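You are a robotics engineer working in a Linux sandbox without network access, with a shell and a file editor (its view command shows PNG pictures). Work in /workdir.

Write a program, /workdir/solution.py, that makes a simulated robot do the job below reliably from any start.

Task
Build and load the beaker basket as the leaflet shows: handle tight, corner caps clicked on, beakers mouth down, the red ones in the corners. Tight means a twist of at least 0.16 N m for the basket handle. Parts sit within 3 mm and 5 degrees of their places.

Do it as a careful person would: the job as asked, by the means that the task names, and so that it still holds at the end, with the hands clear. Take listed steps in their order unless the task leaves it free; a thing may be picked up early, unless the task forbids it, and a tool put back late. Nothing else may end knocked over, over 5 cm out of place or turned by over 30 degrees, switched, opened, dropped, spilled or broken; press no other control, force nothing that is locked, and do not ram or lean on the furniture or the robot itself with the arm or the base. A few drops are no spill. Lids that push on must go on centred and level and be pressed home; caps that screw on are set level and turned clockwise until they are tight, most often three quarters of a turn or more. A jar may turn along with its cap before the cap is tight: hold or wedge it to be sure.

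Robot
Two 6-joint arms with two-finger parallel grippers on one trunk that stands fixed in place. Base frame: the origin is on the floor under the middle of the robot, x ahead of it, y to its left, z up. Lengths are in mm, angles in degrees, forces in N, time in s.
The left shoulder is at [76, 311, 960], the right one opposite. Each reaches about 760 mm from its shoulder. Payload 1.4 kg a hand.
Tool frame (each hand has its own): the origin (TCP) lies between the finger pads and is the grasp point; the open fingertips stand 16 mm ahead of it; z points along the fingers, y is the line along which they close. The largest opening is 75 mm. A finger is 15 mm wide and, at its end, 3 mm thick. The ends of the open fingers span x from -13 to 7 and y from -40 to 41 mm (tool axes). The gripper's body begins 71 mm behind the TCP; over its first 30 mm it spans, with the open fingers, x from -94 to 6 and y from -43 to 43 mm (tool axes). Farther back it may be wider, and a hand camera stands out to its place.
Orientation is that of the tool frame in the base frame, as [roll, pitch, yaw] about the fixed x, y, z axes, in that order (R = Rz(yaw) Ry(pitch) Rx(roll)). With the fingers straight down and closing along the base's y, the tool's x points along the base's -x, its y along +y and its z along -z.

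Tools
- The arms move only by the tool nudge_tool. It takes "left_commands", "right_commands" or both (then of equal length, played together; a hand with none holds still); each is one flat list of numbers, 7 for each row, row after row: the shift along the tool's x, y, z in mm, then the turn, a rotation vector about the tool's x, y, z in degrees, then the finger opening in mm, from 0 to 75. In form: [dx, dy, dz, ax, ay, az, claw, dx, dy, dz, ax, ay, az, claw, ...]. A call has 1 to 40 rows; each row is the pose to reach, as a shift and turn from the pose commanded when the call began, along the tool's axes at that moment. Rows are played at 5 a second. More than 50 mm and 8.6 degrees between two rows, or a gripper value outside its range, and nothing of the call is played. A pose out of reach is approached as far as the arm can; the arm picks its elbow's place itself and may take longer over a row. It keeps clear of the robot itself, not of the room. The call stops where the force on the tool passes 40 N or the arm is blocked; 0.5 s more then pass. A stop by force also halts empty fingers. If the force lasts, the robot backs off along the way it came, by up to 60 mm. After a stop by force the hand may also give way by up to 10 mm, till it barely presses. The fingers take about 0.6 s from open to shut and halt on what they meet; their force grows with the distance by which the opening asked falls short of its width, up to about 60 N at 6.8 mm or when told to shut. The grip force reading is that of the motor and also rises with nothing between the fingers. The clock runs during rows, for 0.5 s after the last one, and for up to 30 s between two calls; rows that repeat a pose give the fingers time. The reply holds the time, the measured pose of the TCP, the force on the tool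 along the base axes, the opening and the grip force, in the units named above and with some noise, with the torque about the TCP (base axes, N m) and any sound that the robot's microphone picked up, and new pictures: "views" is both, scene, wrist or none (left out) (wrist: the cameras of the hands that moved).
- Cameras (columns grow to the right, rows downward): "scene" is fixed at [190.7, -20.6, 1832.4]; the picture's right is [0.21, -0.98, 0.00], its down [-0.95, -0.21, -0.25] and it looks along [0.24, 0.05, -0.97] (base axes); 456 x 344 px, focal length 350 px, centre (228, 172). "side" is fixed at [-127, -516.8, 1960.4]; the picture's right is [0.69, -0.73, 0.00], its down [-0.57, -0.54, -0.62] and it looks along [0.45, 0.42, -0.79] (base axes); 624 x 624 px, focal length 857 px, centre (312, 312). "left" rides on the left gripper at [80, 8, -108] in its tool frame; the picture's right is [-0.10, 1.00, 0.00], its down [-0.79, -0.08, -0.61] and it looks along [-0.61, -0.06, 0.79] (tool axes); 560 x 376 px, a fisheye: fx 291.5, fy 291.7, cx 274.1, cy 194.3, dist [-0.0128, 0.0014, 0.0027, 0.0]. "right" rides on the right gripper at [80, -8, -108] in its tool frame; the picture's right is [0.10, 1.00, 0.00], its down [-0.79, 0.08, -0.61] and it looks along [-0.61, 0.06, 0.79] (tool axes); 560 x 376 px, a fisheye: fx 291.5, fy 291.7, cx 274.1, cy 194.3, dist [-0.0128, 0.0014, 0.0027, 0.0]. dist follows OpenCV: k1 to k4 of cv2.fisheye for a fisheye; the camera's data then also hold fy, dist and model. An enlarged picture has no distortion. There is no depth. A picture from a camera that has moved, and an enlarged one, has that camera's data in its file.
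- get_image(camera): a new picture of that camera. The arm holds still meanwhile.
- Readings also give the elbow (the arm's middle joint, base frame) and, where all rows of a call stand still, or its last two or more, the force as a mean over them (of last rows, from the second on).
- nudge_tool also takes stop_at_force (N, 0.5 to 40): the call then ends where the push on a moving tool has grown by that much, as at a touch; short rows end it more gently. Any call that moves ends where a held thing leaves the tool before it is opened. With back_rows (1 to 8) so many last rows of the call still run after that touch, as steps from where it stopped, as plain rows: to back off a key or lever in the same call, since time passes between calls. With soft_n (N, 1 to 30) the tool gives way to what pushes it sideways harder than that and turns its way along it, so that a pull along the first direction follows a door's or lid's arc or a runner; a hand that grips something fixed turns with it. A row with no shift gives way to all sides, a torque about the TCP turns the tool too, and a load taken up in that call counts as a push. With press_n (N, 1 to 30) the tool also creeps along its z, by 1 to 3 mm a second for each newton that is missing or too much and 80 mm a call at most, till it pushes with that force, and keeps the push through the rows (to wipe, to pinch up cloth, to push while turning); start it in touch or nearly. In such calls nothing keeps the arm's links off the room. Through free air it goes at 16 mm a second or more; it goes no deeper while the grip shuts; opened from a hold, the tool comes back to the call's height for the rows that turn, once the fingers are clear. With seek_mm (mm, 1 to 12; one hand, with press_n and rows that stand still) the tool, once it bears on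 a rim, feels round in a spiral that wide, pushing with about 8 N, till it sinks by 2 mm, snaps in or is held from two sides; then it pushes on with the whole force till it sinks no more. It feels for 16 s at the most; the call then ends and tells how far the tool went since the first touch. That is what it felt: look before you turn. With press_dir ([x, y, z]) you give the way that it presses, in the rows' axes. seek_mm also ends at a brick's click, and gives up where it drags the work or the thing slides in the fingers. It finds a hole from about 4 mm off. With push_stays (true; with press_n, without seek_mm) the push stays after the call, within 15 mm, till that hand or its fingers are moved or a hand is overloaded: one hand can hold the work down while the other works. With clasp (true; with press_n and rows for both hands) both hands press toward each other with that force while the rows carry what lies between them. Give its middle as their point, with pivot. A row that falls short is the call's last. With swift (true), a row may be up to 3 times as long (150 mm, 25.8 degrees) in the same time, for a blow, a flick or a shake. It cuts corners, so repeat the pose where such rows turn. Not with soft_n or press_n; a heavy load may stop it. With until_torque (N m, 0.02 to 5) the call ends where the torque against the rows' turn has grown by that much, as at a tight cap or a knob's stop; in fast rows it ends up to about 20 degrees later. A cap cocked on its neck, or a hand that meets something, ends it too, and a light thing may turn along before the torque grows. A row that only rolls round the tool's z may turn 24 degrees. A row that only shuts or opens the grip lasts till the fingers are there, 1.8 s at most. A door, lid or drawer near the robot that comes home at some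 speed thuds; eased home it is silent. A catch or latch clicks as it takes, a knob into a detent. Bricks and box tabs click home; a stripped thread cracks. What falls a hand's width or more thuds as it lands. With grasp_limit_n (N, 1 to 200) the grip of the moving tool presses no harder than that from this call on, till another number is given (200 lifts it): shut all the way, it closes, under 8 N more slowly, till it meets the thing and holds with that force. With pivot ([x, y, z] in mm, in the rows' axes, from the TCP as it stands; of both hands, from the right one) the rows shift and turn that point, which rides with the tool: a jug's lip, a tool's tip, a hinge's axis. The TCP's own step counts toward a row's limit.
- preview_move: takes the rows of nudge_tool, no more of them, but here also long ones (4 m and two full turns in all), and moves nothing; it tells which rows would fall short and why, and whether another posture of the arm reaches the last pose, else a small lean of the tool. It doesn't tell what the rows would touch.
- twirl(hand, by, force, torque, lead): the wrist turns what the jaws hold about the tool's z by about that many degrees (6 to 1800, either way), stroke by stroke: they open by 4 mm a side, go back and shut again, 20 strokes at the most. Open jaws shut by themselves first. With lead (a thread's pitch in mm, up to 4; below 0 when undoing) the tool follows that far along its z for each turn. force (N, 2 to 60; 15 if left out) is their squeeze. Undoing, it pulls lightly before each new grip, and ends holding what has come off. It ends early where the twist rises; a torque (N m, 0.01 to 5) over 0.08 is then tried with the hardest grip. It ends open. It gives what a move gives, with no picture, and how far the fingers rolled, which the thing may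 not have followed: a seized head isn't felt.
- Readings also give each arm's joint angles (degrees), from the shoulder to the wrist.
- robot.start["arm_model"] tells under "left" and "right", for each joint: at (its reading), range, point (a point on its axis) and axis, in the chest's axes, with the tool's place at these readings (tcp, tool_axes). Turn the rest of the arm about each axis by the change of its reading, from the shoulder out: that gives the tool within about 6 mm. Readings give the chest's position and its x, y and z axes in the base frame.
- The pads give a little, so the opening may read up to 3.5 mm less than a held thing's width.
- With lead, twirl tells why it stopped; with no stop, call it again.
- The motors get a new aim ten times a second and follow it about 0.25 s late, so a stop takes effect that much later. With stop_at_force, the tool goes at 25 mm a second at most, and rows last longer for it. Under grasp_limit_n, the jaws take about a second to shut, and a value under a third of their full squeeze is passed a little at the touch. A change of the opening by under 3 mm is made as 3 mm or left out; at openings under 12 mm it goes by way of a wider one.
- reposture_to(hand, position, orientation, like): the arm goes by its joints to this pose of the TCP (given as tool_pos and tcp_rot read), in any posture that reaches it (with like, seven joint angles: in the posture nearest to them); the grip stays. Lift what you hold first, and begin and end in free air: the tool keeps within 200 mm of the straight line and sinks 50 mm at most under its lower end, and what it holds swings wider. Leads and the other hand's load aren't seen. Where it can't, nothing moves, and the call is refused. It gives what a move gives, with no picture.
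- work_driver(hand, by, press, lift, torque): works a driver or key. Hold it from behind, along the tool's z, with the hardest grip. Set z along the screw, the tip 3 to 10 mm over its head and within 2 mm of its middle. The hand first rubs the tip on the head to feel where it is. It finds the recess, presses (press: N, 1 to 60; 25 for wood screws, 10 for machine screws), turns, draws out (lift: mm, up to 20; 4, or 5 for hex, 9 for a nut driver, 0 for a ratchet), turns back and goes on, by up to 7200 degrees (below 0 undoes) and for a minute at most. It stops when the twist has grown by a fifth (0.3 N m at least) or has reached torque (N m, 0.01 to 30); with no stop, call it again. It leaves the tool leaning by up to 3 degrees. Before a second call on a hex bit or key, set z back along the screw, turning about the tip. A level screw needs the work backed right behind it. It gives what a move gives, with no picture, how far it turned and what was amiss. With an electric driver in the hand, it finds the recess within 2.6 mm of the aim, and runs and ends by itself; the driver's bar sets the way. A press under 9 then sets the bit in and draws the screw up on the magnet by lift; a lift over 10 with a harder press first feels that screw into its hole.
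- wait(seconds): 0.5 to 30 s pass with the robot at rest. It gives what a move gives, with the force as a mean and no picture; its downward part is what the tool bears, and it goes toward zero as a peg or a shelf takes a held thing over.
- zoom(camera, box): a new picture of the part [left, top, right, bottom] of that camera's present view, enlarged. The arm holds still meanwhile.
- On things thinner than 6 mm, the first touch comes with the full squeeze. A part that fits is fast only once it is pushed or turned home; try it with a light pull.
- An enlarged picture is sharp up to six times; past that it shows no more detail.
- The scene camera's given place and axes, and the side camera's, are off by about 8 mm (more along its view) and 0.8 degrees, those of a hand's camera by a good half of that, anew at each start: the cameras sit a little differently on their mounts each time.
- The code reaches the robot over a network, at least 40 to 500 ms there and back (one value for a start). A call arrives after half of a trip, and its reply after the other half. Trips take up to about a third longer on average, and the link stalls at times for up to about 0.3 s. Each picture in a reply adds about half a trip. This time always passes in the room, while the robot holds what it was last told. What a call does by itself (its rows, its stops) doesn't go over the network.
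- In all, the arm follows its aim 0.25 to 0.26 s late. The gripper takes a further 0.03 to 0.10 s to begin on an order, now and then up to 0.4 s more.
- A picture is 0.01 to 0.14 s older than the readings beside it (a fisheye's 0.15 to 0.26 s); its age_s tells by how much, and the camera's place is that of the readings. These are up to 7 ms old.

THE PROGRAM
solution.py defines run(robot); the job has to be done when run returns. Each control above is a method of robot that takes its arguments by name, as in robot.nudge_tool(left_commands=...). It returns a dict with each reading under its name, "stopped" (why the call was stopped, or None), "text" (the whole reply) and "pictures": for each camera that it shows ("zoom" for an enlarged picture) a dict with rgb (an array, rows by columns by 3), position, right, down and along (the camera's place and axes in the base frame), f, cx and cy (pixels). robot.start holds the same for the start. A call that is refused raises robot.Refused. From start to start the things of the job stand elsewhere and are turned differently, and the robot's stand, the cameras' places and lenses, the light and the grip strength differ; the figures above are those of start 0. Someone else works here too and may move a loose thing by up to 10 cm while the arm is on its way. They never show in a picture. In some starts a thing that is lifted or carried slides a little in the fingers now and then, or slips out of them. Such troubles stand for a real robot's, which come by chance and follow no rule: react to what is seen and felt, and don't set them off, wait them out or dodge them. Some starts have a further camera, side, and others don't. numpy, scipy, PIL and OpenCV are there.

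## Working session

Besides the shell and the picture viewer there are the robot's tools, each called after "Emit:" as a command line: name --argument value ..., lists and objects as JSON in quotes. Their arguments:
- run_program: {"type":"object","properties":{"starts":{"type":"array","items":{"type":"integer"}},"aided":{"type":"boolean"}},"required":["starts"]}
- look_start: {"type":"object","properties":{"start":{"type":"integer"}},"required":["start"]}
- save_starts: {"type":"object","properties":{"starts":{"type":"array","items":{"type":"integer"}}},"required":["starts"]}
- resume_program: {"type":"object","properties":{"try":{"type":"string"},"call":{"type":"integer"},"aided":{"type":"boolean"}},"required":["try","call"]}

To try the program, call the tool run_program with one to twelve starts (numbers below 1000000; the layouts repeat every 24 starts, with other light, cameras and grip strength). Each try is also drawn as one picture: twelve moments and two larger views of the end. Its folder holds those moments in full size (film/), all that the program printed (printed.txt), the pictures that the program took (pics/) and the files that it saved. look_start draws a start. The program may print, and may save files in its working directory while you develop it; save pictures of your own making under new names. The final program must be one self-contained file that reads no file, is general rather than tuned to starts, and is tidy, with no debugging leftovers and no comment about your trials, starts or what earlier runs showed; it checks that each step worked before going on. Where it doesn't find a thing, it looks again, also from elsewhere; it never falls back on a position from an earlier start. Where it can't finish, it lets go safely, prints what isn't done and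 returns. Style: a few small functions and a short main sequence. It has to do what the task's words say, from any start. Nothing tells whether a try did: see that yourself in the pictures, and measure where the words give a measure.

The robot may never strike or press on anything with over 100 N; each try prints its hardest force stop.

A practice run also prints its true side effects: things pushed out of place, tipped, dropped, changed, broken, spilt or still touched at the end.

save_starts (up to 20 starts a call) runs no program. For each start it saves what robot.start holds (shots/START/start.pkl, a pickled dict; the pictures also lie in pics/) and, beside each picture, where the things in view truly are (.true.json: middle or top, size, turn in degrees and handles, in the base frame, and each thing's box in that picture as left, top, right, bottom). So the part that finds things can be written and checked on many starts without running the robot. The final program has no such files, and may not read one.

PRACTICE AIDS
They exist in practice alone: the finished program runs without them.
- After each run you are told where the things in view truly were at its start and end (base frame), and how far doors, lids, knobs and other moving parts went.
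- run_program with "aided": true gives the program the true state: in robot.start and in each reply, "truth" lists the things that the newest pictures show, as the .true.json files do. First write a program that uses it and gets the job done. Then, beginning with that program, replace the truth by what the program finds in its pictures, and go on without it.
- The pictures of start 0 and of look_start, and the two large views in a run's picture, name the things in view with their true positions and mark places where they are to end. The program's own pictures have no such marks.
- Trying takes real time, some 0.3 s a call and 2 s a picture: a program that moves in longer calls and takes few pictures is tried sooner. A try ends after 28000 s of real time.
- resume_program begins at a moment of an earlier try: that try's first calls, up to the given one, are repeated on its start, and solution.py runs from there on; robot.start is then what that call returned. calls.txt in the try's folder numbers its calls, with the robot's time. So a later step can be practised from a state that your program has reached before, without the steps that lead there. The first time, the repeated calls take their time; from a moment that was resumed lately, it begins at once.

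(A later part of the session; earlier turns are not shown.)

```bash
cd /workdir && cat src/e_parts.py src/f_arm.py
```

```text
# ---------------------------------------------------------------- the parts in pictures

def outline(thing, view):
    """Points of the thing's outline in a view, with the picture normals that point inward."""
    found, rims = [], []
    for hull in thing.hulls:
        P = apply(thing.pose, hull)
        if view.scale(P).max() > view.f / 20:
            return np.zeros((0, 3)), np.zeros((0, 2))
        P = P[cv2.convexHull(view.px(P).astype('f4'), returnPoints=False)[:, 0]]
        uv, after = view.px(P), np.roll(P, -1, 0)
        inward = unit(np.roll(uv, -1, 0) - uv)[:, ::-1] * (-1, 1)
        length = np.r_[0, np.cumsum(norm(np.cross(after - P, unit(P - view.eye))))]
        at = np.interp(np.arange(.5, length[-1], 1.5 if thing.height < 30 else 3), length, np.arange(len(length)))
        edge = at.astype(int)
        found.append((P[edge] + (after - P)[edge] * (at - edge)[:, None], inward[edge]))
        rims.append((inward, (uv * inward).sum(1)))
    P, inward = map(np.vstack, zip(*found))
    beyond = view.px(P) - inward
    free = np.all([(beyond @ normal.T - level).min(1) < 0 for normal, level in rims], 0)
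    return P[free], inward[free]


def refit(thing, views, others, reaches, spread):
    """Moves the thing onto its outline in the views; gives the share of the outline that agrees, and its length."""
    def edges_at(T, reach):
        thing.pose, found = T, [np.zeros((0, 9))]
        for view in views:
            P, inward = outline(thing, view)
            seen = view.shows(P, [other for other in others if other.may_hide(thing, view.eye)])
            if seen.any():
                found.append(find_edges(view, view.mask(thing.kind), P[seen], inward[seen], True, reach, .1))
                found[-1][:, 8] = np.maximum(found[-1][:, 8], view.blur)
        return np.vstack(found)

    thing.pose, _, agree = fit(thing.pose, thing.centre, edges_at, reaches, spread)
    return agree.sum() / (len(agree) + 5), len(agree)


def resting_spread(thing, shift):
    """How far a thing that rests on the table may be from its guess, as an information matrix."""
    level = turn(2, np.degrees(np.arctan2(thing.pose[1, 0], thing.pose[0, 0])))
    tilts = (1, 1) if thing.round and abs(thing.pose[2, 2]) > .9 else (4, 4) if thing.round else (10, 1)
    axes = np.kron(np.eye(2), level)
    return axes @ np.diag(1 / np.square([shift, shift, 3, *tilts, shift])) @ axes.T


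def resting_poses(kind, fallen):
    """The ways in which a thing may rest with its middle over the origin."""
    yaws = np.arange(0, 360, 10)
    if kind in ('yellow', 'teal'):
        yaws = np.arange(-90, 90, 3)
        ways = [turn(2, yaws) @ turn(0, roll) for roll in ((90, -90, 60, -60) if fallen else (0, 15, -15, 32, -32))]
    elif kind == 'black':
        ways = [turn(2, [0])] if fallen else [turn(2, yaws) @ turn(1, 88)]
    else:
        ways = [turn(2, yaws) @ turn(1, 90 if kind == 'green' else 95), turn(0, [180])] if fallen else [turn(2, [0])]
    thing = Thing(kind)
    for R in ways:
        T = pose(R, -R @ thing.centre)
        yield shifted(T, Z * (2 * (not thing.round) - apply(T[0], np.vstack(thing.hulls))[:, 2].min()))


def likeness(kind, views, others):
    """A function that tells how well points in space match the kind's colour in all views that have them."""
    images = []
    for view in views:
        if kind == 'black':
            mask, hidden = blur(view.mask(kind), view.detail * 3), view.cover(view.screens, 2)
        else:
            mask = cv2.dilate(view.mask(kind), np.ones((3, 3)))
            hidden = view.cover([*view.screens, *others]) & (mask < .3) | view.cover([o for o in others if o.kind == kind], 2)
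        for colour in HUES:
            hidden |= (view.mask(colour) > .4) & (colour != kind)
        images.append((view, np.where(hidden, 0, mask).astype('f4'), (~hidden).astype('f4')))

    def rate(P):
        total, count = np.zeros(P.shape[:-1]), np.full(P.shape[:-1], .5)
        for view, mask, free in images:
            uv, framed = view.px(P), view.frames(P)
            total += sample(mask, uv) * framed
            count += sample(free, uv) * framed
        return total / count
    return rate


def guesses(kind, rate, fallen):
    """Resting poses all over the table, the likeliest first."""
    model = Thing(kind)
    skin, ends = model.skin(), np.vstack(model.hulls)[::5 if model.round else 1]
    rim = ends - 4 * unit(ends - model.centre)
    shell = ends + 8 * unit((ends - model.centre) * (1, 1, .1))
    shell = shell[model.distance(shell) > 4]
    grid = np.stack([*np.mgrid[-270:330:3, -390:390:3], np.zeros((200, 260))], -1).reshape(-1, 3)
    poses = []
    for T in resting_poses(kind, fallen):
        value = rate(grid + apply(T[0], model.centre))
        places = grid[np.argsort(-value)[:min((value > .12).sum(), 4000 if kind == 'black' else 800)]]
        few = [P[np.linspace(1, len(P) - 2, 4).astype(int)] for P in (skin, shell)]
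        value = rate(places[:, None, None] + apply(T, np.vstack(few))) @ np.repeat([1, -.5], 4)
        place, way = np.unravel_index(np.argsort(-value, None)[:700], value.shape)
        poses.append(shifted(T[way], places[place]))
    T = np.concatenate(poses)
    value = np.array([1, .6, -.8]) @ [rate(apply(T, P)).mean(1) for P in (skin, rim, shell)]
    return T[np.argsort(-value)[:(value > .2).sum()]]


def search(kind, views, others, fallen=False):
    """The likeliest thing of a kind that the views show apart from the others, or None."""
    rate, tried, best = likeness(kind, views, others), [], (.35, None)
    for T in guesses(kind, rate, fallen):
        thing = Thing(kind, T)
        if any(norm(thing.points() - before).mean() < 8 for before in tried) or any(overlap(thing, o) for o in others):
            continue
        tried.append(thing.points())
        share, length = refit(thing, views, others, (8, 5, 3, 3), resting_spread(thing, 10))
        likely = rate(apply(thing.pose, thing.skin())).mean()
        if share > best[0] and length > 20 and likely > .2 and not any(overlap(thing, other) for other in others):
            best = share, thing
        if len(tried) >= (2 if best[0] > .75 else 5 if best[0] > .55 else 10):
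            break
    return best[1]


def overlap(thing, other):
    """Whether a good part of the thing lies in the other."""
    if norm(thing.centre - other.centre) > 200:
        return False
    slack = 4 if not other.round and other.kind == thing.kind else 0
    return (other.distance(apply(thing.pose, thing.skin())) < slack).mean() > .15


# ---------------------------------------------------------------- an arm

LIMITS = np.array([(-140, 165), (-80, 110), (24, 168), (-84, 84), (8, 172), (-113, 113)], float)
STIFFNESS = np.radians([80, 80, 80, 12, 10, 10]) * 1000
SAG = np.array([0, 1.7, .7, 2.5, 2, 2]) / 1000
PARK = np.array([-40, 6, 98, 74, 90, -40.])
MODEL_USUAL = np.r_[np.zeros(18), .2, .05]
MODEL_SPREAD = np.r_[[2] * 6, 3, 3, 7, [.4] * 3, 20, 20, 15, .4, .4, 1.5, .1, .05]
FINGER = np.array([(16, 3), (10, 3.4), (4, 4), (-4, 4.8), (-13, 6), (-23, 8.5), (-34, 13), (-46, 20), (-58, 25), (-71, 25)])


def finger_back(z):
    return -7 - .85 * (16 - z)


def hand_shape(opening, T):
    slices = [box(z0, z1, (6 - finger_back(z0)) / 2, thick / 2, (6 + finger_back(z0)) / 2, side * (opening + thick) / 2)
              for (z1, _), (z0, thick) in zip(FINGER, FINGER[1:]) for side in (-1, 1)]
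    return Thing('hand', T, slices + [box(-101, -71, 50, 47, -44), box(-190, -101, 32, 32, -44)])


def hand_balls(opening):
    """Balls (x, y, z, radius) that fill the fingers, the gripper and its camera."""
    balls = [(x, side * (opening + thick) / 2, z - 1.5, thick / 2) for z, thick in FINGER[:-1] for side in (-1, 1)
             for x in np.linspace(6 - thick / 2, finger_back(z) + thick / 2, 5)]
    balls += [(x, y, -86, 17) for x in (-79, -56, -32, -9) for y in (-33, -11, 11, 33)]
    balls += [(-44, 0, z, 34) for z in (-115, -145, -175)] + [(x, 0, -122, 9) for x in (5, 25, 45, 65)]
    return np.array(balls + [(86, y, -118, 19) for y in (-7, 7)], float)


def rod(a, b, half):
    z = unit(b - a)
    y = unit(np.cross(z, X + Y))
    return Thing('link', pose(np.c_[np.cross(y, z), y, z], a), [box(-half, norm(b - a) + half, half, half)])


class Arm:
    """Moves in joint space with its friction made up for, and learns where its hand truly is."""

    def __init__(self, robot, side):
        self.robot, self.side, self.sign = robot, side, 1 if side == 'right' else -1
        self.lens = robot.start['pictures'][side]
        self.foot = np.r_[robot.start['arm_model'][side]['point'][0][:2], robot.start['chest position'][2]]
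        self.base, self.model, self.fix, self.sightings = pose(p=self.foot), MODEL_USUAL.copy(), np.eye(4), []
        self.friction = np.array([[.45, 1.3, .8, .9, .8, .8], [.45, 1.5, 1, 1.2, .8, .8]])
        self.q, self.slack, self.claw, self.held, self.sounds = None, np.zeros(6), 75, None, ''
        self.read(robot.start)
        self.mount = inv(self.nominal(self.q)) @ View(self.lens).told
        self.reset(PARK)

    def nominal(self, q):
        return shifted(links(q, self.sign)[0], self.foot)

    def read(self, reply):
        """Takes the joint angles from a reply, sharpened by the places of tool and elbow."""
        q = np.array(reply[self.side + '_joint angles'])[JOINTS]
        T, points, axes = links(q, self.sign)
        upper = np.cross(axes, points[2] - points) * np.c_[[1, 1, 0, 0, 0, 0]]
        J = np.radians(np.c_[np.cross(axes, T[:3, 3] - points), upper])
        miss = np.r_[reply[self.side + '_tool_pos'] - T[:3, 3], reply[self.side + '_elbow'] - points[2]]
        q += np.linalg.solve(J @ J.T + 9 * np.eye(6), J @ (miss - np.tile(self.foot, 2)))
        if self.q is not None:
            self.slack = np.clip(self.slack + (self.q - q) / .25, -1, 1)
        self.q, self.width, self.reply = q, reply[self.side + '_gripper_width'], reply

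    def errors(self, q, slack, model):
        """How far the joints truly stand from their readings: offsets, play and sag."""
        T, points, axes = links(q, self.sign)
        middle = T[..., None, :3, 3] + (T[..., :3, :3] @ (-40, 0, -85))[..., None, :]
        lever = np.cross(middle - points, axes)[..., 2]
        return model[:6] + np.r_[model[18], [model[19]] * 5] * slack + SAG * lever

    def stand(self, model):
        return nudged(self.base, model[12:18], np.zeros(3))

    def camera(self, q, slack, model):
        T = links(q + self.errors(q, slack, model), self.sign)[0]
        return self.stand(model) @ T @ self.mount @ pose(rot(model[9:12]), model[6:9])

    def chain(self, q):
        """True tool pose, joint points and joint axes at joint readings q."""
        T, points, axes = links(q + self.errors(q, self.slack, self.model), self.sign)
        stand = self.fix @ self.stand(self.model)
        return stand @ T, apply(stand, points), axes @ stand[:3, :3].T

    @property
    def tool(self):
        return self.chain(self.q)[0]

    def solve(self, T):
        q = solve_links(inv(self.fix @ self.stand(self.model)) @ T, self.sign)
        return q - self.errors(q - self.model[:6], self.slack, self.model)

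    def jacobian(self, q, point):
        """Shift of a point of the hand (mm) and turn (degrees) for a degree of each joint."""
        _, points, axes = self.chain(q)
        return np.c_[np.radians(np.cross(axes, point - points)), axes].T

    def bodies(self):
        T, points, _ = self.chain(self.q)
        return [hand_shape(self.width, T)] + [rod(a, b, 36) for a, b in zip(points[1:4], points[2:5])]

    def learn(self, view, known):
        """Fits joint errors, camera mount and base to all sightings of the basket."""
        doubt = inv(known + 1e-6 * np.eye(6)) + np.diag(np.square([.4, .4, .4, .1, .1, .1]))
        self.sightings.append((self.q, self.slack, view.pose, np.linalg.cholesky(inv(doubt)).T))
        q, slack, seen, white = map(np.array, zip(*self.sightings))

        def misses(model):
            D = seen @ inv(self.camera(q, slack, model))
            return (white @ np.c_[D[:, :3, 3], rotvec(D[:, :3, :3])][..., None])[..., 0]

        for _ in range(3):
            miss = misses(self.model)
            weight = np.repeat(1 / (1 + (norm(miss) / 6) ** 2 * (len(q) > 5)), 6)
            J = np.array([(miss - misses(self.model + .01 * e)).ravel() * 100 for e in np.eye(20)])
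            self.model += np.linalg.solve(J * weight @ J.T + np.diag(MODEL_SPREAD ** -2.),
                                          J @ (weight * miss.ravel()) + (MODEL_USUAL - self.model) / MODEL_SPREAD ** 2)
        self.fix = view.pose @ inv(self.camera(self.q, self.slack, self.model))

    def picture(self, points):
        """An enlarged picture from the hand's camera that spans these points as far as it can."""
        C = self.fix @ self.camera(self.q, self.slack, self.model)
        Q = apply(inv(C), points)
        angle = np.minimum(np.arctan2(norm(Q[:, :2]), Q[:, 2]), .75)
        uv = (self.lens['cx'], self.lens['cy']) + self.lens['f'] * angle[:, None] * unit(Q[:, :2])
        view = zoom(self.robot, self.side, uv)
        view.pose, view.screens = C, [hand_shape(self.width, self.tool)]
        return view

    def reset(self, q):
        """Makes q the commanded posture, whatever was commanded before."""
        T = self.nominal(q)
        angles = Rotation.from_matrix(T[:3, :3]).as_euler('xyz', degrees=True)
        self.read(self.robot.reposture_to(hand=self.side, position=T[:3, 3].tolist(), orientation=angles.tolist(),
                                          like=np.insert(q, 2, 0).tolist()))
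        self.sent = np.array(q)

    def send(self, commands, **options):
        """Plays joint commands, five a second."""
        commands, rows = np.vstack([self.sent, commands]), []
        commands[1:] = np.clip(commands[1:], LIMITS[:, 0] - (3, 3, 7, 3, 3, 3), LIMITS[:, 1] + 3)
        T = self.nominal(commands)
        D = inv(T[:-1]) @ T[1:]
        for a, b, parts in zip(commands, commands[1:], np.maximum(norm(D[:, :3, 3]) / 44, norm(rotvec(D[:, :3, :3])) / 7.8)):
            rows += list(np.linspace(a, b, int(parts) + 2)[1:])
        self.sounds = ''
        for part in np.array_split(rows, (len(rows) - 1) // 40 + 1):
            D = inv(self.nominal(self.sent)) @ self.nominal(part)
            steps = np.c_[D[:, :3, 3], rotvec(D[:, :3, :3]), np.full(len(D), self.claw)]
            reply = self.robot.nudge_tool(**{self.side + '_commands': steps.ravel().tolist()}, **options)
            self.read(reply)
            self.sent = part[-1]
            self.sounds += ' '.join(line for line in reply['text'].splitlines() if 'sound' in line or 'heard' in line)
            if reply['stopped'] or 'out of reach' in reply['text']:
                self.reset(self.q)
                raise Trouble(reply['stopped'] or 'a pose was out of reach')

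    def drag(self, steps):
        """What the commands have to lead by for the joints to move by these steps."""
        return np.sign(steps) * np.where(steps > 0, *self.friction)

    def lead(self, force, point):
        """What the commands have to lead by for a point of the hand to push with a force."""
        return np.degrees(force @ self.jacobian(self.q, point)[:3]) / STIFFNESS

    def glide(self, path, pace=1., lead=0., **options):
        """Follows joint waypoints from where the arm stands."""
        path = np.vstack([self.q, path])
        shift = norm(np.diff(self.nominal(path)[:, :3, 3], axis=0))
        length = np.r_[0, np.cumsum(np.maximum(np.abs(np.diff(path, axis=0)).max(1) / 6, shift / 36) + 1e-6)]
        share = np.linspace(0, 1, int(1.2 * length[-1] / pace) + 4)
        share -= .13 * np.sin(2 * np.pi * share)
        rows = np.array([np.interp(share * length[-1], length, joint) for joint in path.T]).T
        drag = self.drag(np.diff(rows, axis=0)) * (np.ptp(path, axis=0) > .08)
        commands = rows[1:] + drag + lead
        self.send([*commands, commands[-1], rows[-1]], **options)
        if pace == 1:
            for j in np.flatnonzero(np.abs(rows[-1] - rows[-4]) > 1):
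                way = int(drag[-1, j] < 0)
                lag = np.clip((rows[-1] - self.q)[j] * np.sign(drag[-1, j]), -.6, .6)
                self.friction[way, j] = np.clip(self.friction[way, j] + .25 * lag, .1, 3)

    def line(self, goal, pace=1., **options):
        """Takes the tool straight to a pose."""
        T = self.tool
        path = self.solve(np.array([nudged(T, t * offset(goal, T, T[:3, 3]), T[:3, 3]) for t in np.linspace(.2, 1, 5)]))
        if reachable(path[-1]) < -2:
            raise Trouble('a place is out of reach')
        self.glide(path[reachable(path) > -6], pace, **options)

    def align(self, goal, point, within, yaw=0.):
        """Brings the tool to a pose till a point that it carries is within so many mm of its place, level with the table."""
        weights, spare = np.array([1, 1, .15, .3, .3, .3 + yaw]), np.zeros(6)
        for _ in range(9):
            here = apply(self.tool @ inv(goal), point)
            miss = offset(goal, self.tool, here)
            if norm(miss[:2]) < within and abs(miss[5]) * yaw < within and norm(miss[2:5]) < 2.8:
                return
            if norm(miss[:2]) > 4.5 or norm(miss[2:5]) > 2.6:
                self.line(goal, .5)
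                continue
            step = np.r_[0, 0, 0, np.linalg.lstsq(self.jacobian(self.q, here)[:, 3:] * weights[:, None], miss * weights)[0]]
            ask, before = (step + spare * (spare * step > 0)) * (np.abs(step) > .08), self.q
            self.glide(self.q + ask, .5)
            spare = np.clip(ask - (self.q - before), -.8, .8) * (ask * (ask - self.q + before) > 0)

    def push(self, force, point, sweep=np.zeros((3, 3))):
        """Pushes with a point of the hand, sweeps it over these offsets meanwhile, and eases off."""
        J = self.jacobian(self.q, point)
        rows = self.q + np.linalg.solve(J, np.c_[sweep, 0 * sweep].T).T
        onward = np.linalg.solve(J, np.r_[unit(force), 0, 0, 0])
        lead = self.lead(force, point) + self.drag(onward) * np.minimum(np.abs(onward) / .04, 1)
        steps = np.diff(np.vstack([self.q, rows]), axis=0)
        ramp = np.linspace(0, 1, int(norm(force) / 4) + 3)[1:, None]
        self.send([*(self.q + ramp * lead), *(rows + lead + .7 * self.drag(steps) * (np.abs(steps) > .03))])
        self.send(np.linspace(self.sent, self.q, int(norm(force) / 10) + 2)[1:])

    def grip(self, opening, limit=200):
        self.claw = opening
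        self.send([self.sent] * 2, grasp_limit_n=limit)

    def clearance(self, q, opening, things, load=None, table=True):
        """Least room between the arm in postures q and the table or the things; load is (pose in hand, thing)."""
        T, points, _ = self.chain(np.atleast_2d(q))
        balls = hand_balls(opening)
        if load:
            skin = apply(load[0], load[1].skin())
            balls = np.vstack([balls, np.c_[skin, np.zeros(len(skin))]])
        P = np.concatenate([apply(T, balls[:, :3]), points[:, 3:5], points[:, 2:4].mean(1, keepdims=True)], 1)
        radius = np.broadcast_to(np.r_[balls[:, 3], 40, 40, 40], P.shape[:2])
        room = P[..., 2] - radius if table else np.full(radius.shape, 25.)
        for thing in things:
            corners = thing.points()
            near = ((P > corners.min(0) - 65) & (P < corners.max(0) + 65)).all(-1) & (P[..., 2] - radius < corners[:, 2].max() + 25)
            room[near] = np.minimum(room[near], thing.distance(P[near]) - radius[near])
        return np.minimum(room.min(1), 25)

    def travel(self, goal, things):
        """Goes to a posture, as high over the things as it takes."""
        self.fix = np.eye(4)
        opening, trials = max(self.width, 0), []
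        need = min(22, *self.clearance([self.q, goal], opening, things, self.held)) - 2
        heights = self.chain(np.array([self.q, goal]))[0][:, 2, 3]
        for height in (0, 130, 170, 210, 250, 300):
            a, b = np.maximum(height - heights, 0)[:, None] / 7.5 * (0, -1, 0, 1, 0, 0) + (self.q, goal)
            path = np.vstack([np.linspace(self.q, a, 5), np.linspace(a, b, 30), np.linspace(b, goal, 5)])
            path = np.clip(path, *LIMITS.T)
            trials.append((self.clearance(path, opening, things, self.held).min(), path))
            if trials[-1][0] >= need:
                break
        room, path = max(trials, key=lambda trial: trial[0])
        if room < min(need, 5):
            raise Trouble('no free way')
        self.glide(path)


def reachable(q):
    """Degrees that the postures keep from the joints' limits; below 0 where they are beyond."""
    return np.minimum(q - LIMITS[:, 0], LIMITS[:, 1] - q).min(-1)


def zoom(robot, camera, uv):
    size = np.array(robot.start['pictures'][camera]['rgb'].shape[1::-1])
    low = np.clip(uv.min(0) - 6, 0, size - 50)
    high = np.clip(uv.max(0) + 6, low + 50, size)
    return View(robot.zoom(camera=camera, box=[int(v) for v in (*low, *high)])['pictures']['zoom'])
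```

```bash
cd /workdir && cat src/g_plan.py src/h_cell.py src/i_skills.py
```

```text
# ---------------------------------------------------------------- choosing a grip

PAD, LIFT = np.array([-1, 0, 9.]), 62
WIDTHS = {'yellow': 4, 'teal': 4, 'red': 40, 'blue': 40, 'green': 20, 'black': 32}


def grips(kind):
    """Tool poses in a thing's frame, closing along its y, and what each costs."""
    if kind in ('yellow', 'teal'):
        points = [((x, 0, z), abs(x) / 25 + (z - 42) / 3) for x in (0, -15, 15, -48, 48) for z in (42, 46)]
        tilts = np.arange(-20, 61, 5)
    elif kind == 'black':
        points, tilts = [((0, 0, 95), 0)], np.arange(-95, 96, 5)
    else:
        points, tilts = [((0, 0, 12.5 if kind == 'green' else 58), 0)], np.arange(-70, 71, 5)
    R = aim(0, tilts)
    return (np.concatenate([pose(R, point - R @ PAD) for point, _ in points]),
            np.repeat([cost for _, cost in points], len(tilts)))


def stances(thing):
    """The poses that the thing may be taken to have, by its symmetry; a leaning divider rights itself in the grip."""
    T, up = thing.pose, thing.pose[:3, 2]
    if thing.round and abs(up[2]) > .8:
        R = turn(2, np.arange(0, 360, 10)) @ turn(0, 0 if up[2] > 0 else 180)
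        return pose(R, thing.centre - R @ Z * thing.height / 2)
    if thing.round:
        side = unit(np.cross(Z, up))
        return pose(np.c_[np.cross(side, up), side, up], T[:3, 3]) @ pose(turn(2, [0, 180]))
    roll = np.degrees(np.arcsin(T[2, 1]))
    R = turn(0, -roll * (np.array([0, .4, .8]) if abs(roll) > 12 else np.ones(1)))
    return (T @ pose(R, 43 * (Z - R @ Z)) @ pose(turn(2, [[0], [180]]))).reshape(-1, 4, 4)


def rising(T):
    """The way out for a thing in this pose."""
    return np.where(T[..., 2:3, 2] > .8, T[..., :3, 2], Z)


class Approach:
    """How one arm best takes or leaves a thing, for each of its grips: cost, the thing's stance and the opening."""

    def __init__(self, arm, thing, others, allowed=True, leaving=False):
        grip, self.stances = grips(thing.kind)[0], stances(thing)
        T, up = self.stances[:, None] @ grip, rising(self.stances)[:, None]
        q, high = arm.solve(T), arm.solve(shifted(T, LIFT * up))
        margin = np.minimum(reachable(q), reachable(high))
        tilt = np.degrees(np.arccos(-T[..., 2, 2].clip(-1, 1)))
        cost = (tilt / 40) ** 2 + 4 / np.maximum(margin + 2, 2) + (q[..., 5] / 110) ** 2 + ((q[..., 4] - 90) / 70) ** 2
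        able = (margin > 1) & (tilt < 72) & (q[..., 0] > -35) & (q[..., 0] < 75) & allowed
        able &= cost <= np.sort(np.where(able, cost, 99), 0)[min(11, len(cost) - 1)]
        room, opening = np.full(cost.shape, -1.), np.zeros(cost.shape)
        for gap in (5,) if leaving else (10, 6.5, 4):
            wide = WIDTHS[thing.kind] + 2 * gap
            todo = able & (room < gap)
            if todo.any():
                free = np.min([arm.clearance(q[todo] + (high - q)[todo] * up, wide, others, table=False) for up in (0, .2, .5)], 0)
                if not leaving:
                    free = np.minimum(free, 1.3 * arm.clearance(q[todo], wide, [thing], table=False))
                free[arm.clearance(q[todo], wide, []) < 1.5] = -1
                opening[todo] = np.where(free > room[todo], wide, opening[todo])
                room[todo] = np.maximum(free, room[todo])
        cost = np.where(room > .5, cost + 12 / np.maximum(room + 1, 1), np.inf)
        self.stance = cost.argmin(0)
        best = self.stance, np.arange(len(grip))
        self.cost, self.opening, self.room = cost[best], opening[best], room[best]


class Move:
    """One arm's way of taking a thing from where it is to a goal."""

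    def __init__(self, arm, thing, goal, others):
        self.arm, self.thing, self.goal, self.cost = arm, thing, goal, np.inf
        poses, cost = grips(thing.kind)
        take = Approach(arm, thing, others)
        if np.isfinite(take.cost).any():
            leave = Approach(arm, Thing(thing.kind, goal), others, np.isfinite(take.cost), leaving=True)
            total = cost + take.cost + leave.cost
            k = total.argmin()
            self.cost, self.grip, self.opening = total[k], poses[k], take.opening[k]
            self.start, self.end = take.stances[take.stance[k]], leave.stances[leave.stance[k]]
            self.rooms = take.room[k], leave.room[k]


# ---------------------------------------------------------------- the work cell

def around(centre, half, height=0):
    return np.array([(a * half, b * half, z) for a, b in CORNERS + SIDES for z in (0, height)]) + centre


class Cell:
    """The two arms, the fixed cameras and what is known of the things on the table."""

    def __init__(self, robot):
        self.robot, self.rng = robot, np.random.default_rng(0)
        self.arms = [Arm(robot, 'right'), Arm(robot, 'left')]
        self.cameras, self.loose, self.built, self.fixtures = {}, [], [], [BASKET, LEAFLET]

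    def things(self, but=None):
        return [thing for thing in self.fixtures + self.built + self.loose if thing is not but]

    def park(self, but=None):
        for arm in self.arms:
            if arm is not but and np.abs(arm.q - PARK).max() > 5:
                arm.travel(PARK, self.things())

    def fixed_view(self, camera, points, to_basket=None):
        whole = View(self.robot.start['pictures'][camera])
        to_basket = self.cameras[camera] if to_basket is None else to_basket
        whole.pose = to_basket @ whole.told
        view = zoom(self.robot, camera, whole.px(points))
        view.pose = to_basket @ view.told
        view.screens = [body for arm in self.arms for body in arm.bodies()]
        return view

    def register_cameras(self):
        """Finds the basket from each fixed camera; the first that sees it gives the arms their first guess."""
        for camera in [name for name in ('scene', 'side') if name in self.robot.start['pictures']]:
            for guess, half in [((480, 0), 250)] + [((x, y), 160) for x in (480, 380, 600) for y in (0, -170, 170)]:
                view = self.fixed_view(camera, around(0, half), pose(p=-np.r_[guess, TABLE_GUESS]))
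                view.screens = []
                if find_basket(view, 1, half + 50):
                    view = self.fixed_view(camera, around(0, 115, RIM), view.pose @ inv(view.told))
                    view.screens = []
                    match_basket(view, (3, 2, 1.5, 1), [20, 20, 20, 1, 1, 1])
                    self.cameras[camera] = view.pose @ inv(view.told)
                    break
        if not self.cameras:
            raise Trouble('the basket was not found')
        to_basket = next(iter(self.cameras.values()))
        for arm in self.arms:
            R = turn(2, rotvec(to_basket[:3, :3])[2])
            arm.base = pose(R, R @ (arm.foot - inv(to_basket)[:3, 3]))

    def vantages(self, arm, target, low, high, tilts=(0, 45), count=600):
        """Postures, well over the things, from which the hand's camera has the target in view."""
        draw = self.rng.uniform
        R = aim(draw(-100, 100, count), draw(*tilts, count), draw(-20, 20, count))
        ray = unit(np.c_[draw(-.3, .3, count), draw(-.45, -.1, count), np.ones(count)])
        ray = (R @ arm.mount[:3, :3] @ ray[..., None])[..., 0]
        eye = target + ray * (draw(low, high, count) / np.minimum(ray[:, 2], -.01))[:, None]
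        T = pose(R, eye - R @ arm.mount[:3, 3])
        q = arm.solve(T)
        q = q[(reachable(q) > 3) & (ray[:, 2] < -.55) & (T[:, 2, 3] > 150) & (T[:, 0, 3] < 70) & (q[:, 1] > 5)
              & (q[:, 0] > -30) & (q[:, 0] < 60) & (np.abs(q[:, 4] - 90) < 50)]
        return q[arm.clearance(q, 75, self.things()) > 20] if len(q) else q

    def calibrate(self, arm):
        """Shows the basket to the hand's camera in postures that differ as much as they can."""
        self.park(but=arm)
        choice = self.vantages(arm, np.zeros(3), 190, 290, count=3000)
        tour = [np.median(choice, 0)]
        for _ in range(12):
            tour.append(choice[np.min([norm((choice - q) / choice.std(0)) for q in tour], 0).argmax()])
        first, spare = tour[1:8], tour[8:]
        for q in [choice[norm(choice - tour[0]).argmin()]] + sorted(first, key=lambda q: q[5]) + spare:
            arm.travel(q, self.things())
            view = arm.picture(around(0, 105 if arm.sightings else 125, RIM))
            found = find_basket(view, 6)
            if found:
                arm.learn(view, found[0])
            if len(arm.sightings) >= 8:
                return
        raise Trouble(f'the {arm.side} hand could not get its bearings')

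    def overview(self, arm, target):
        """A wide picture of a part of the table from a hand's camera."""
        self.park(but=arm)
        choice = self.vantages(arm, np.r_[target, 0], 290, 380, tilts=(-25, 5))
        if not len(choice):
            return []
        arm.travel(choice[norm((choice - choice.mean(0)) / (choice.std(0) + 1)).argmin()], self.things())
        return [arm.picture(around(np.r_[target, 0], 170, 60))]

    def table_views(self):
        return [self.fixed_view(camera, around((15, y, 0), 215, 70)) for camera in self.cameras for y in (-150, 160)]

    def missing(self, kind):
        return COUNTS[kind] - sum(thing.kind == kind for thing in self.loose + self.built)

    def seek(self, views, fallen):
        for kind in COUNTS:
            while self.missing(kind) > 0 and (thing := search(kind, views, self.things(), fallen)):
                self.loose.append(thing)
        for thing in self.loose:
            refit(thing, views, self.things(thing), (4, 3), resting_spread(thing, 10))

    def survey(self):
        """Finds all loose things anew, looking from more places while some are missing."""
        views = []
        for targets in ([(30, -210), (30, 210)], [(-130, -60), (130, 60)], [(130, -130), (-100, 230), (0, -1)]):
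            for target in targets:
                views += self.overview(self.arms[int(target[1] > 0)], target)
            self.park()
            self.loose, seen = [], views + self.table_views()
            for fallen in (False, True):
                self.seek(seen, fallen)
                if not any(self.missing(kind) for kind in COUNTS):
                    return

    def hand_view(self, arm, points):
        """A picture from the hand's camera, set right by as much of the basket as it shows."""
        view = arm.picture(points)
        guess = view.pose
        known, agree = match_basket(view, (4, 2.5, 1.5), [1.5, 1.5, 1.5, .25, .25, .25], self.built + self.loose)
        if agree.sum() > 60 and agree.mean() > .45:
            arm.learn(view, known)
        else:
            view.pose = guess
        view.screens, view.blur = [hand_shape(arm.width, arm.tool)], .4
        return view

    def close_views(self, arm, thing):
        points = thing.centre + (thing.points() - thing.centre) * (1 + 25 / thing.radius)
        views = [self.hand_view(arm, np.vstack([points, around(thing.centre * (1, 1, 0), 45)]))]
        return views + [self.fixed_view(camera, points) for camera in self.cameras]

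    def plan(self, kind, goal):
        """The best way to bring some loose thing of a kind to the goal, or else to a place from which that can be done."""
        things = [thing for thing in self.loose if thing.kind == kind]
        moves = [Move(arm, thing, goal, self.things(thing) + [RACK] * thing.round) for thing in things for arm in self.arms]
        best = min(moves, key=lambda move: move.cost, default=None)
        if best is None or not np.isfinite(best.cost):
            raise Trouble(f'no way to bring a {NAMES[kind]} to its place')
        return best


TABLE_GUESS = 745
COUNTS = {'red': 4, 'blue': 4, 'yellow': 2, 'teal': 2, 'green': 4, 'black': 1}
NAMES = {'red': 'red beaker', 'blue': 'blue beaker', 'yellow': 'yellow divider', 'teal': 'teal divider',
         'green': 'corner cap', 'black': 'handle'}


# ---------------------------------------------------------------- taking and placing

SQUEEZE = {'yellow': 40, 'teal': 40, 'red': 18, 'blue': 18, 'green': 50, 'black': 45}


def nearest(poses, T):
    return poses[np.argmin([norm(rotvec(one[:3, :3] @ T[:3, :3].T)) for one in poses])]


def take(cell, move):
    """Looks at the thing from close by, grips it and lifts it."""
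    arm, thing = move.arm, move.thing
    cell.park(but=arm)
    arm.claw = move.opening
    up = rising(move.start)
    arm.travel(arm.solve(shifted(move.start @ move.grip, 45 * up)), cell.things())
    before = thing.centre
    share, _ = refit(thing, cell.close_views(arm, thing), cell.things(thing), (7, 4, 2, 2), resting_spread(thing, 5))
    if share < .4 or norm(thing.centre - before) > 8:
        raise Trouble(f'the {NAMES[thing.kind]} is not where it was')
    start = nearest(stances(thing), move.start)
    grip = start @ move.grip
    point = apply(grip, PAD)
    arm.align(shifted(grip, 24 * up), point + 24 * up, 1.2)
    arm.line(grip, .5)
    arm.align(grip, point, 1.5)
    arm.grip(0, SQUEEZE[thing.kind])
    if not WIDTHS[thing.kind] - 5 < arm.width < WIDTHS[thing.kind] + 4:
        raise Trouble(f'the grip on the {NAMES[thing.kind]} failed')
    arm.held = centred(inv(arm.tool) @ start, thing), thing
    cell.loose.remove(thing)
    arm.line(shifted(arm.tool, LIFT * up), .6)


def centred(in_hand, thing):
    """The pose in the hand once the fingers have squared the thing up between them."""
    centre = apply(in_hand, Z * thing.height / 2)
    if thing.round:
        R = rot(-np.degrees(np.arcsin(in_hand[1, 2])) * unit(np.cross(in_hand[:3, 2], Y)))
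    else:
        R = rot(np.degrees(np.cross(in_hand[:3, 1], Y)) * np.sign(in_hand[1, 1]))
    T = pose(R, PAD - R @ PAD) @ in_hand
    return shifted(T, -Y * apply(T, Z * thing.height / 2)[1])


def measure_held(cell, arm):
    """Finds the held thing in the pictures, as it may have slid; gives its pose in the hand."""
    in_hand, thing = arm.held
    thing.pose = arm.tool @ in_hand
    views = cell.close_views(arm, thing)
    axes, trials = np.kron(np.eye(2), arm.tool[:3, :3]), []
    for slide, reaches in ((2.5, (4, 2.5, 2, 1.5)), (10, (14, 8, 4, 2, 1.5))):
        thing.pose = arm.tool @ in_hand
        spread = axes @ np.diag(1 / np.square([slide, 1.5, slide, 1, 1.5 * slide, 1])) @ axes.T
        trials.append((refit(thing, views, cell.things(), reaches, spread)[0] - slide / 200, thing.pose))
    share, thing.pose = max(trials, key=lambda trial: trial[0])
    if share < .3:
        raise Trouble(f'the {NAMES[thing.kind]} is not seen in the hand')
    arm.held = inv(arm.tool) @ thing.pose, thing
    return arm.held[0]


def holding(arm, end, rise=0., turn_by=np.eye(4)):
    """The tool pose that puts the held thing so high over an end pose; a round thing keeps its turn."""
    in_hand, thing = arm.held
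    if thing.round and end[2, 2] > .9:
        D = (arm.tool @ in_hand)[:3, :3] @ end[:3, :3].T
        end = end @ pose(turn(2, np.degrees(np.arctan2(D[1, 0] - D[0, 1], D[0, 0] + D[1, 1]))))
    return shifted(end @ turn_by, rise * Z) @ inv(in_hand)


def height(arm, end):
    """How far the held thing's foot is over an end pose."""
    return (arm.tool @ arm.held[0] - end)[2, 3]


def hover(cell, arm, end, rise, within, turn_by=np.eye(4)):
    """Holds the thing so high over an end pose, by the pictures."""
    for _ in range(3):
        goal = holding(arm, end, rise, turn_by)
        arm.align(goal, apply(end @ turn_by, rise * Z), within, 0 if arm.held[1].round else 1.5)
        measure_held(cell, arm)
        if norm((arm.tool @ arm.held[0] - end @ turn_by)[:2, 3]) < 1.5 * within:
            return


def spiral(radius, turns=2):
    angle = np.linspace(0, 2 * np.pi * turns, 8 * turns + 1)[1:]
    return np.vstack([np.c_[np.cos(angle), np.sin(angle), 0 * angle] * angle[:, None] / angle[-1] * radius, np.zeros(3)])


def foot(arm):
    return (arm.tool @ arm.held[0])[:3, 3]


def carry(cell, move, rise):
    arm = move.arm
    arm.travel(arm.solve(shifted(move.end, rise * Z) @ inv(arm.held[0])), cell.things())
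    measure_held(cell, arm)


def release(cell, move):
    """Opens the fingers, draws back and looks where the thing has come to rest."""
    arm, (in_hand, thing) = move.arm, move.arm.held
    thing.pose = arm.tool @ in_hand
    arm.held = None
    cell.loose.append(thing)
    arm.grip(WIDTHS[thing.kind] + 10)
    arm.line(shifted(arm.tool, 45 * Z), .6)
    spread = resting_spread(thing, 4)
    return refit(thing, cell.close_views(arm, thing), cell.things(thing), (6, 3, 2, 1.5), spread)[0]


def set_divider(cell, move):
    """Dips the far end into its slot, slides it up to the wall, levels the divider and presses it down."""
    arm, end = move.arm, move.end
    entry = (52 if move.thing.kind == 'teal' else RIM - FLOOR)
    carry(cell, move, LIFT + 4)
    hover(cell, arm, end, entry + 5, .7)
    arm.line(holding(arm, end, RIM - FLOOR - 10), .3)
    if height(arm, end) > RIM - FLOOR - 5:
        arm.push(-4 * Z, foot(arm), np.outer([1, 2, 3, 2, 0, -2, -3, -2, 0], end[:3, 0]))
    if height(arm, end) < RIM - FLOOR - 3:
        arm.line(holding(arm, end, 0), .4)
        arm.push(-8 * Z, foot(arm))


def set_beaker(cell, move):
    arm, end = move.arm, move.end
    carry(cell, move, LIFT + 4)
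    hover(cell, arm, end, LIFT, 1.2)
    arm.line(holding(arm, end, 5), .5)
    arm.align(holding(arm, end, 5), end[:3, 3] + 5 * Z, .7)
    arm.line(holding(arm, end, -1.5), .3)


def set_cap(cell, move):
    arm, end = move.arm, move.end
    carry(cell, move, 30)
    hover(cell, arm, end, PEG - RIM + 4, .5)
    arm.line(holding(arm, end, 4), .3)
    arm.push(-4 * Z, foot(arm), spiral(2))
    if height(arm, end) < 8:
        arm.push(-28 * Z, foot(arm))


def set_handle(cell, move):
    arm, end = move.arm, move.end
    carry(cell, move, LIFT + 4)
    hover(cell, arm, end, LIFT - 4, 1.5)
    hover(cell, arm, end, STUD - BOSS + 4, .6)
    arm.line(holding(arm, end, 8), .3)
    arm.push(-4 * Z, foot(arm), spiral(2))
```

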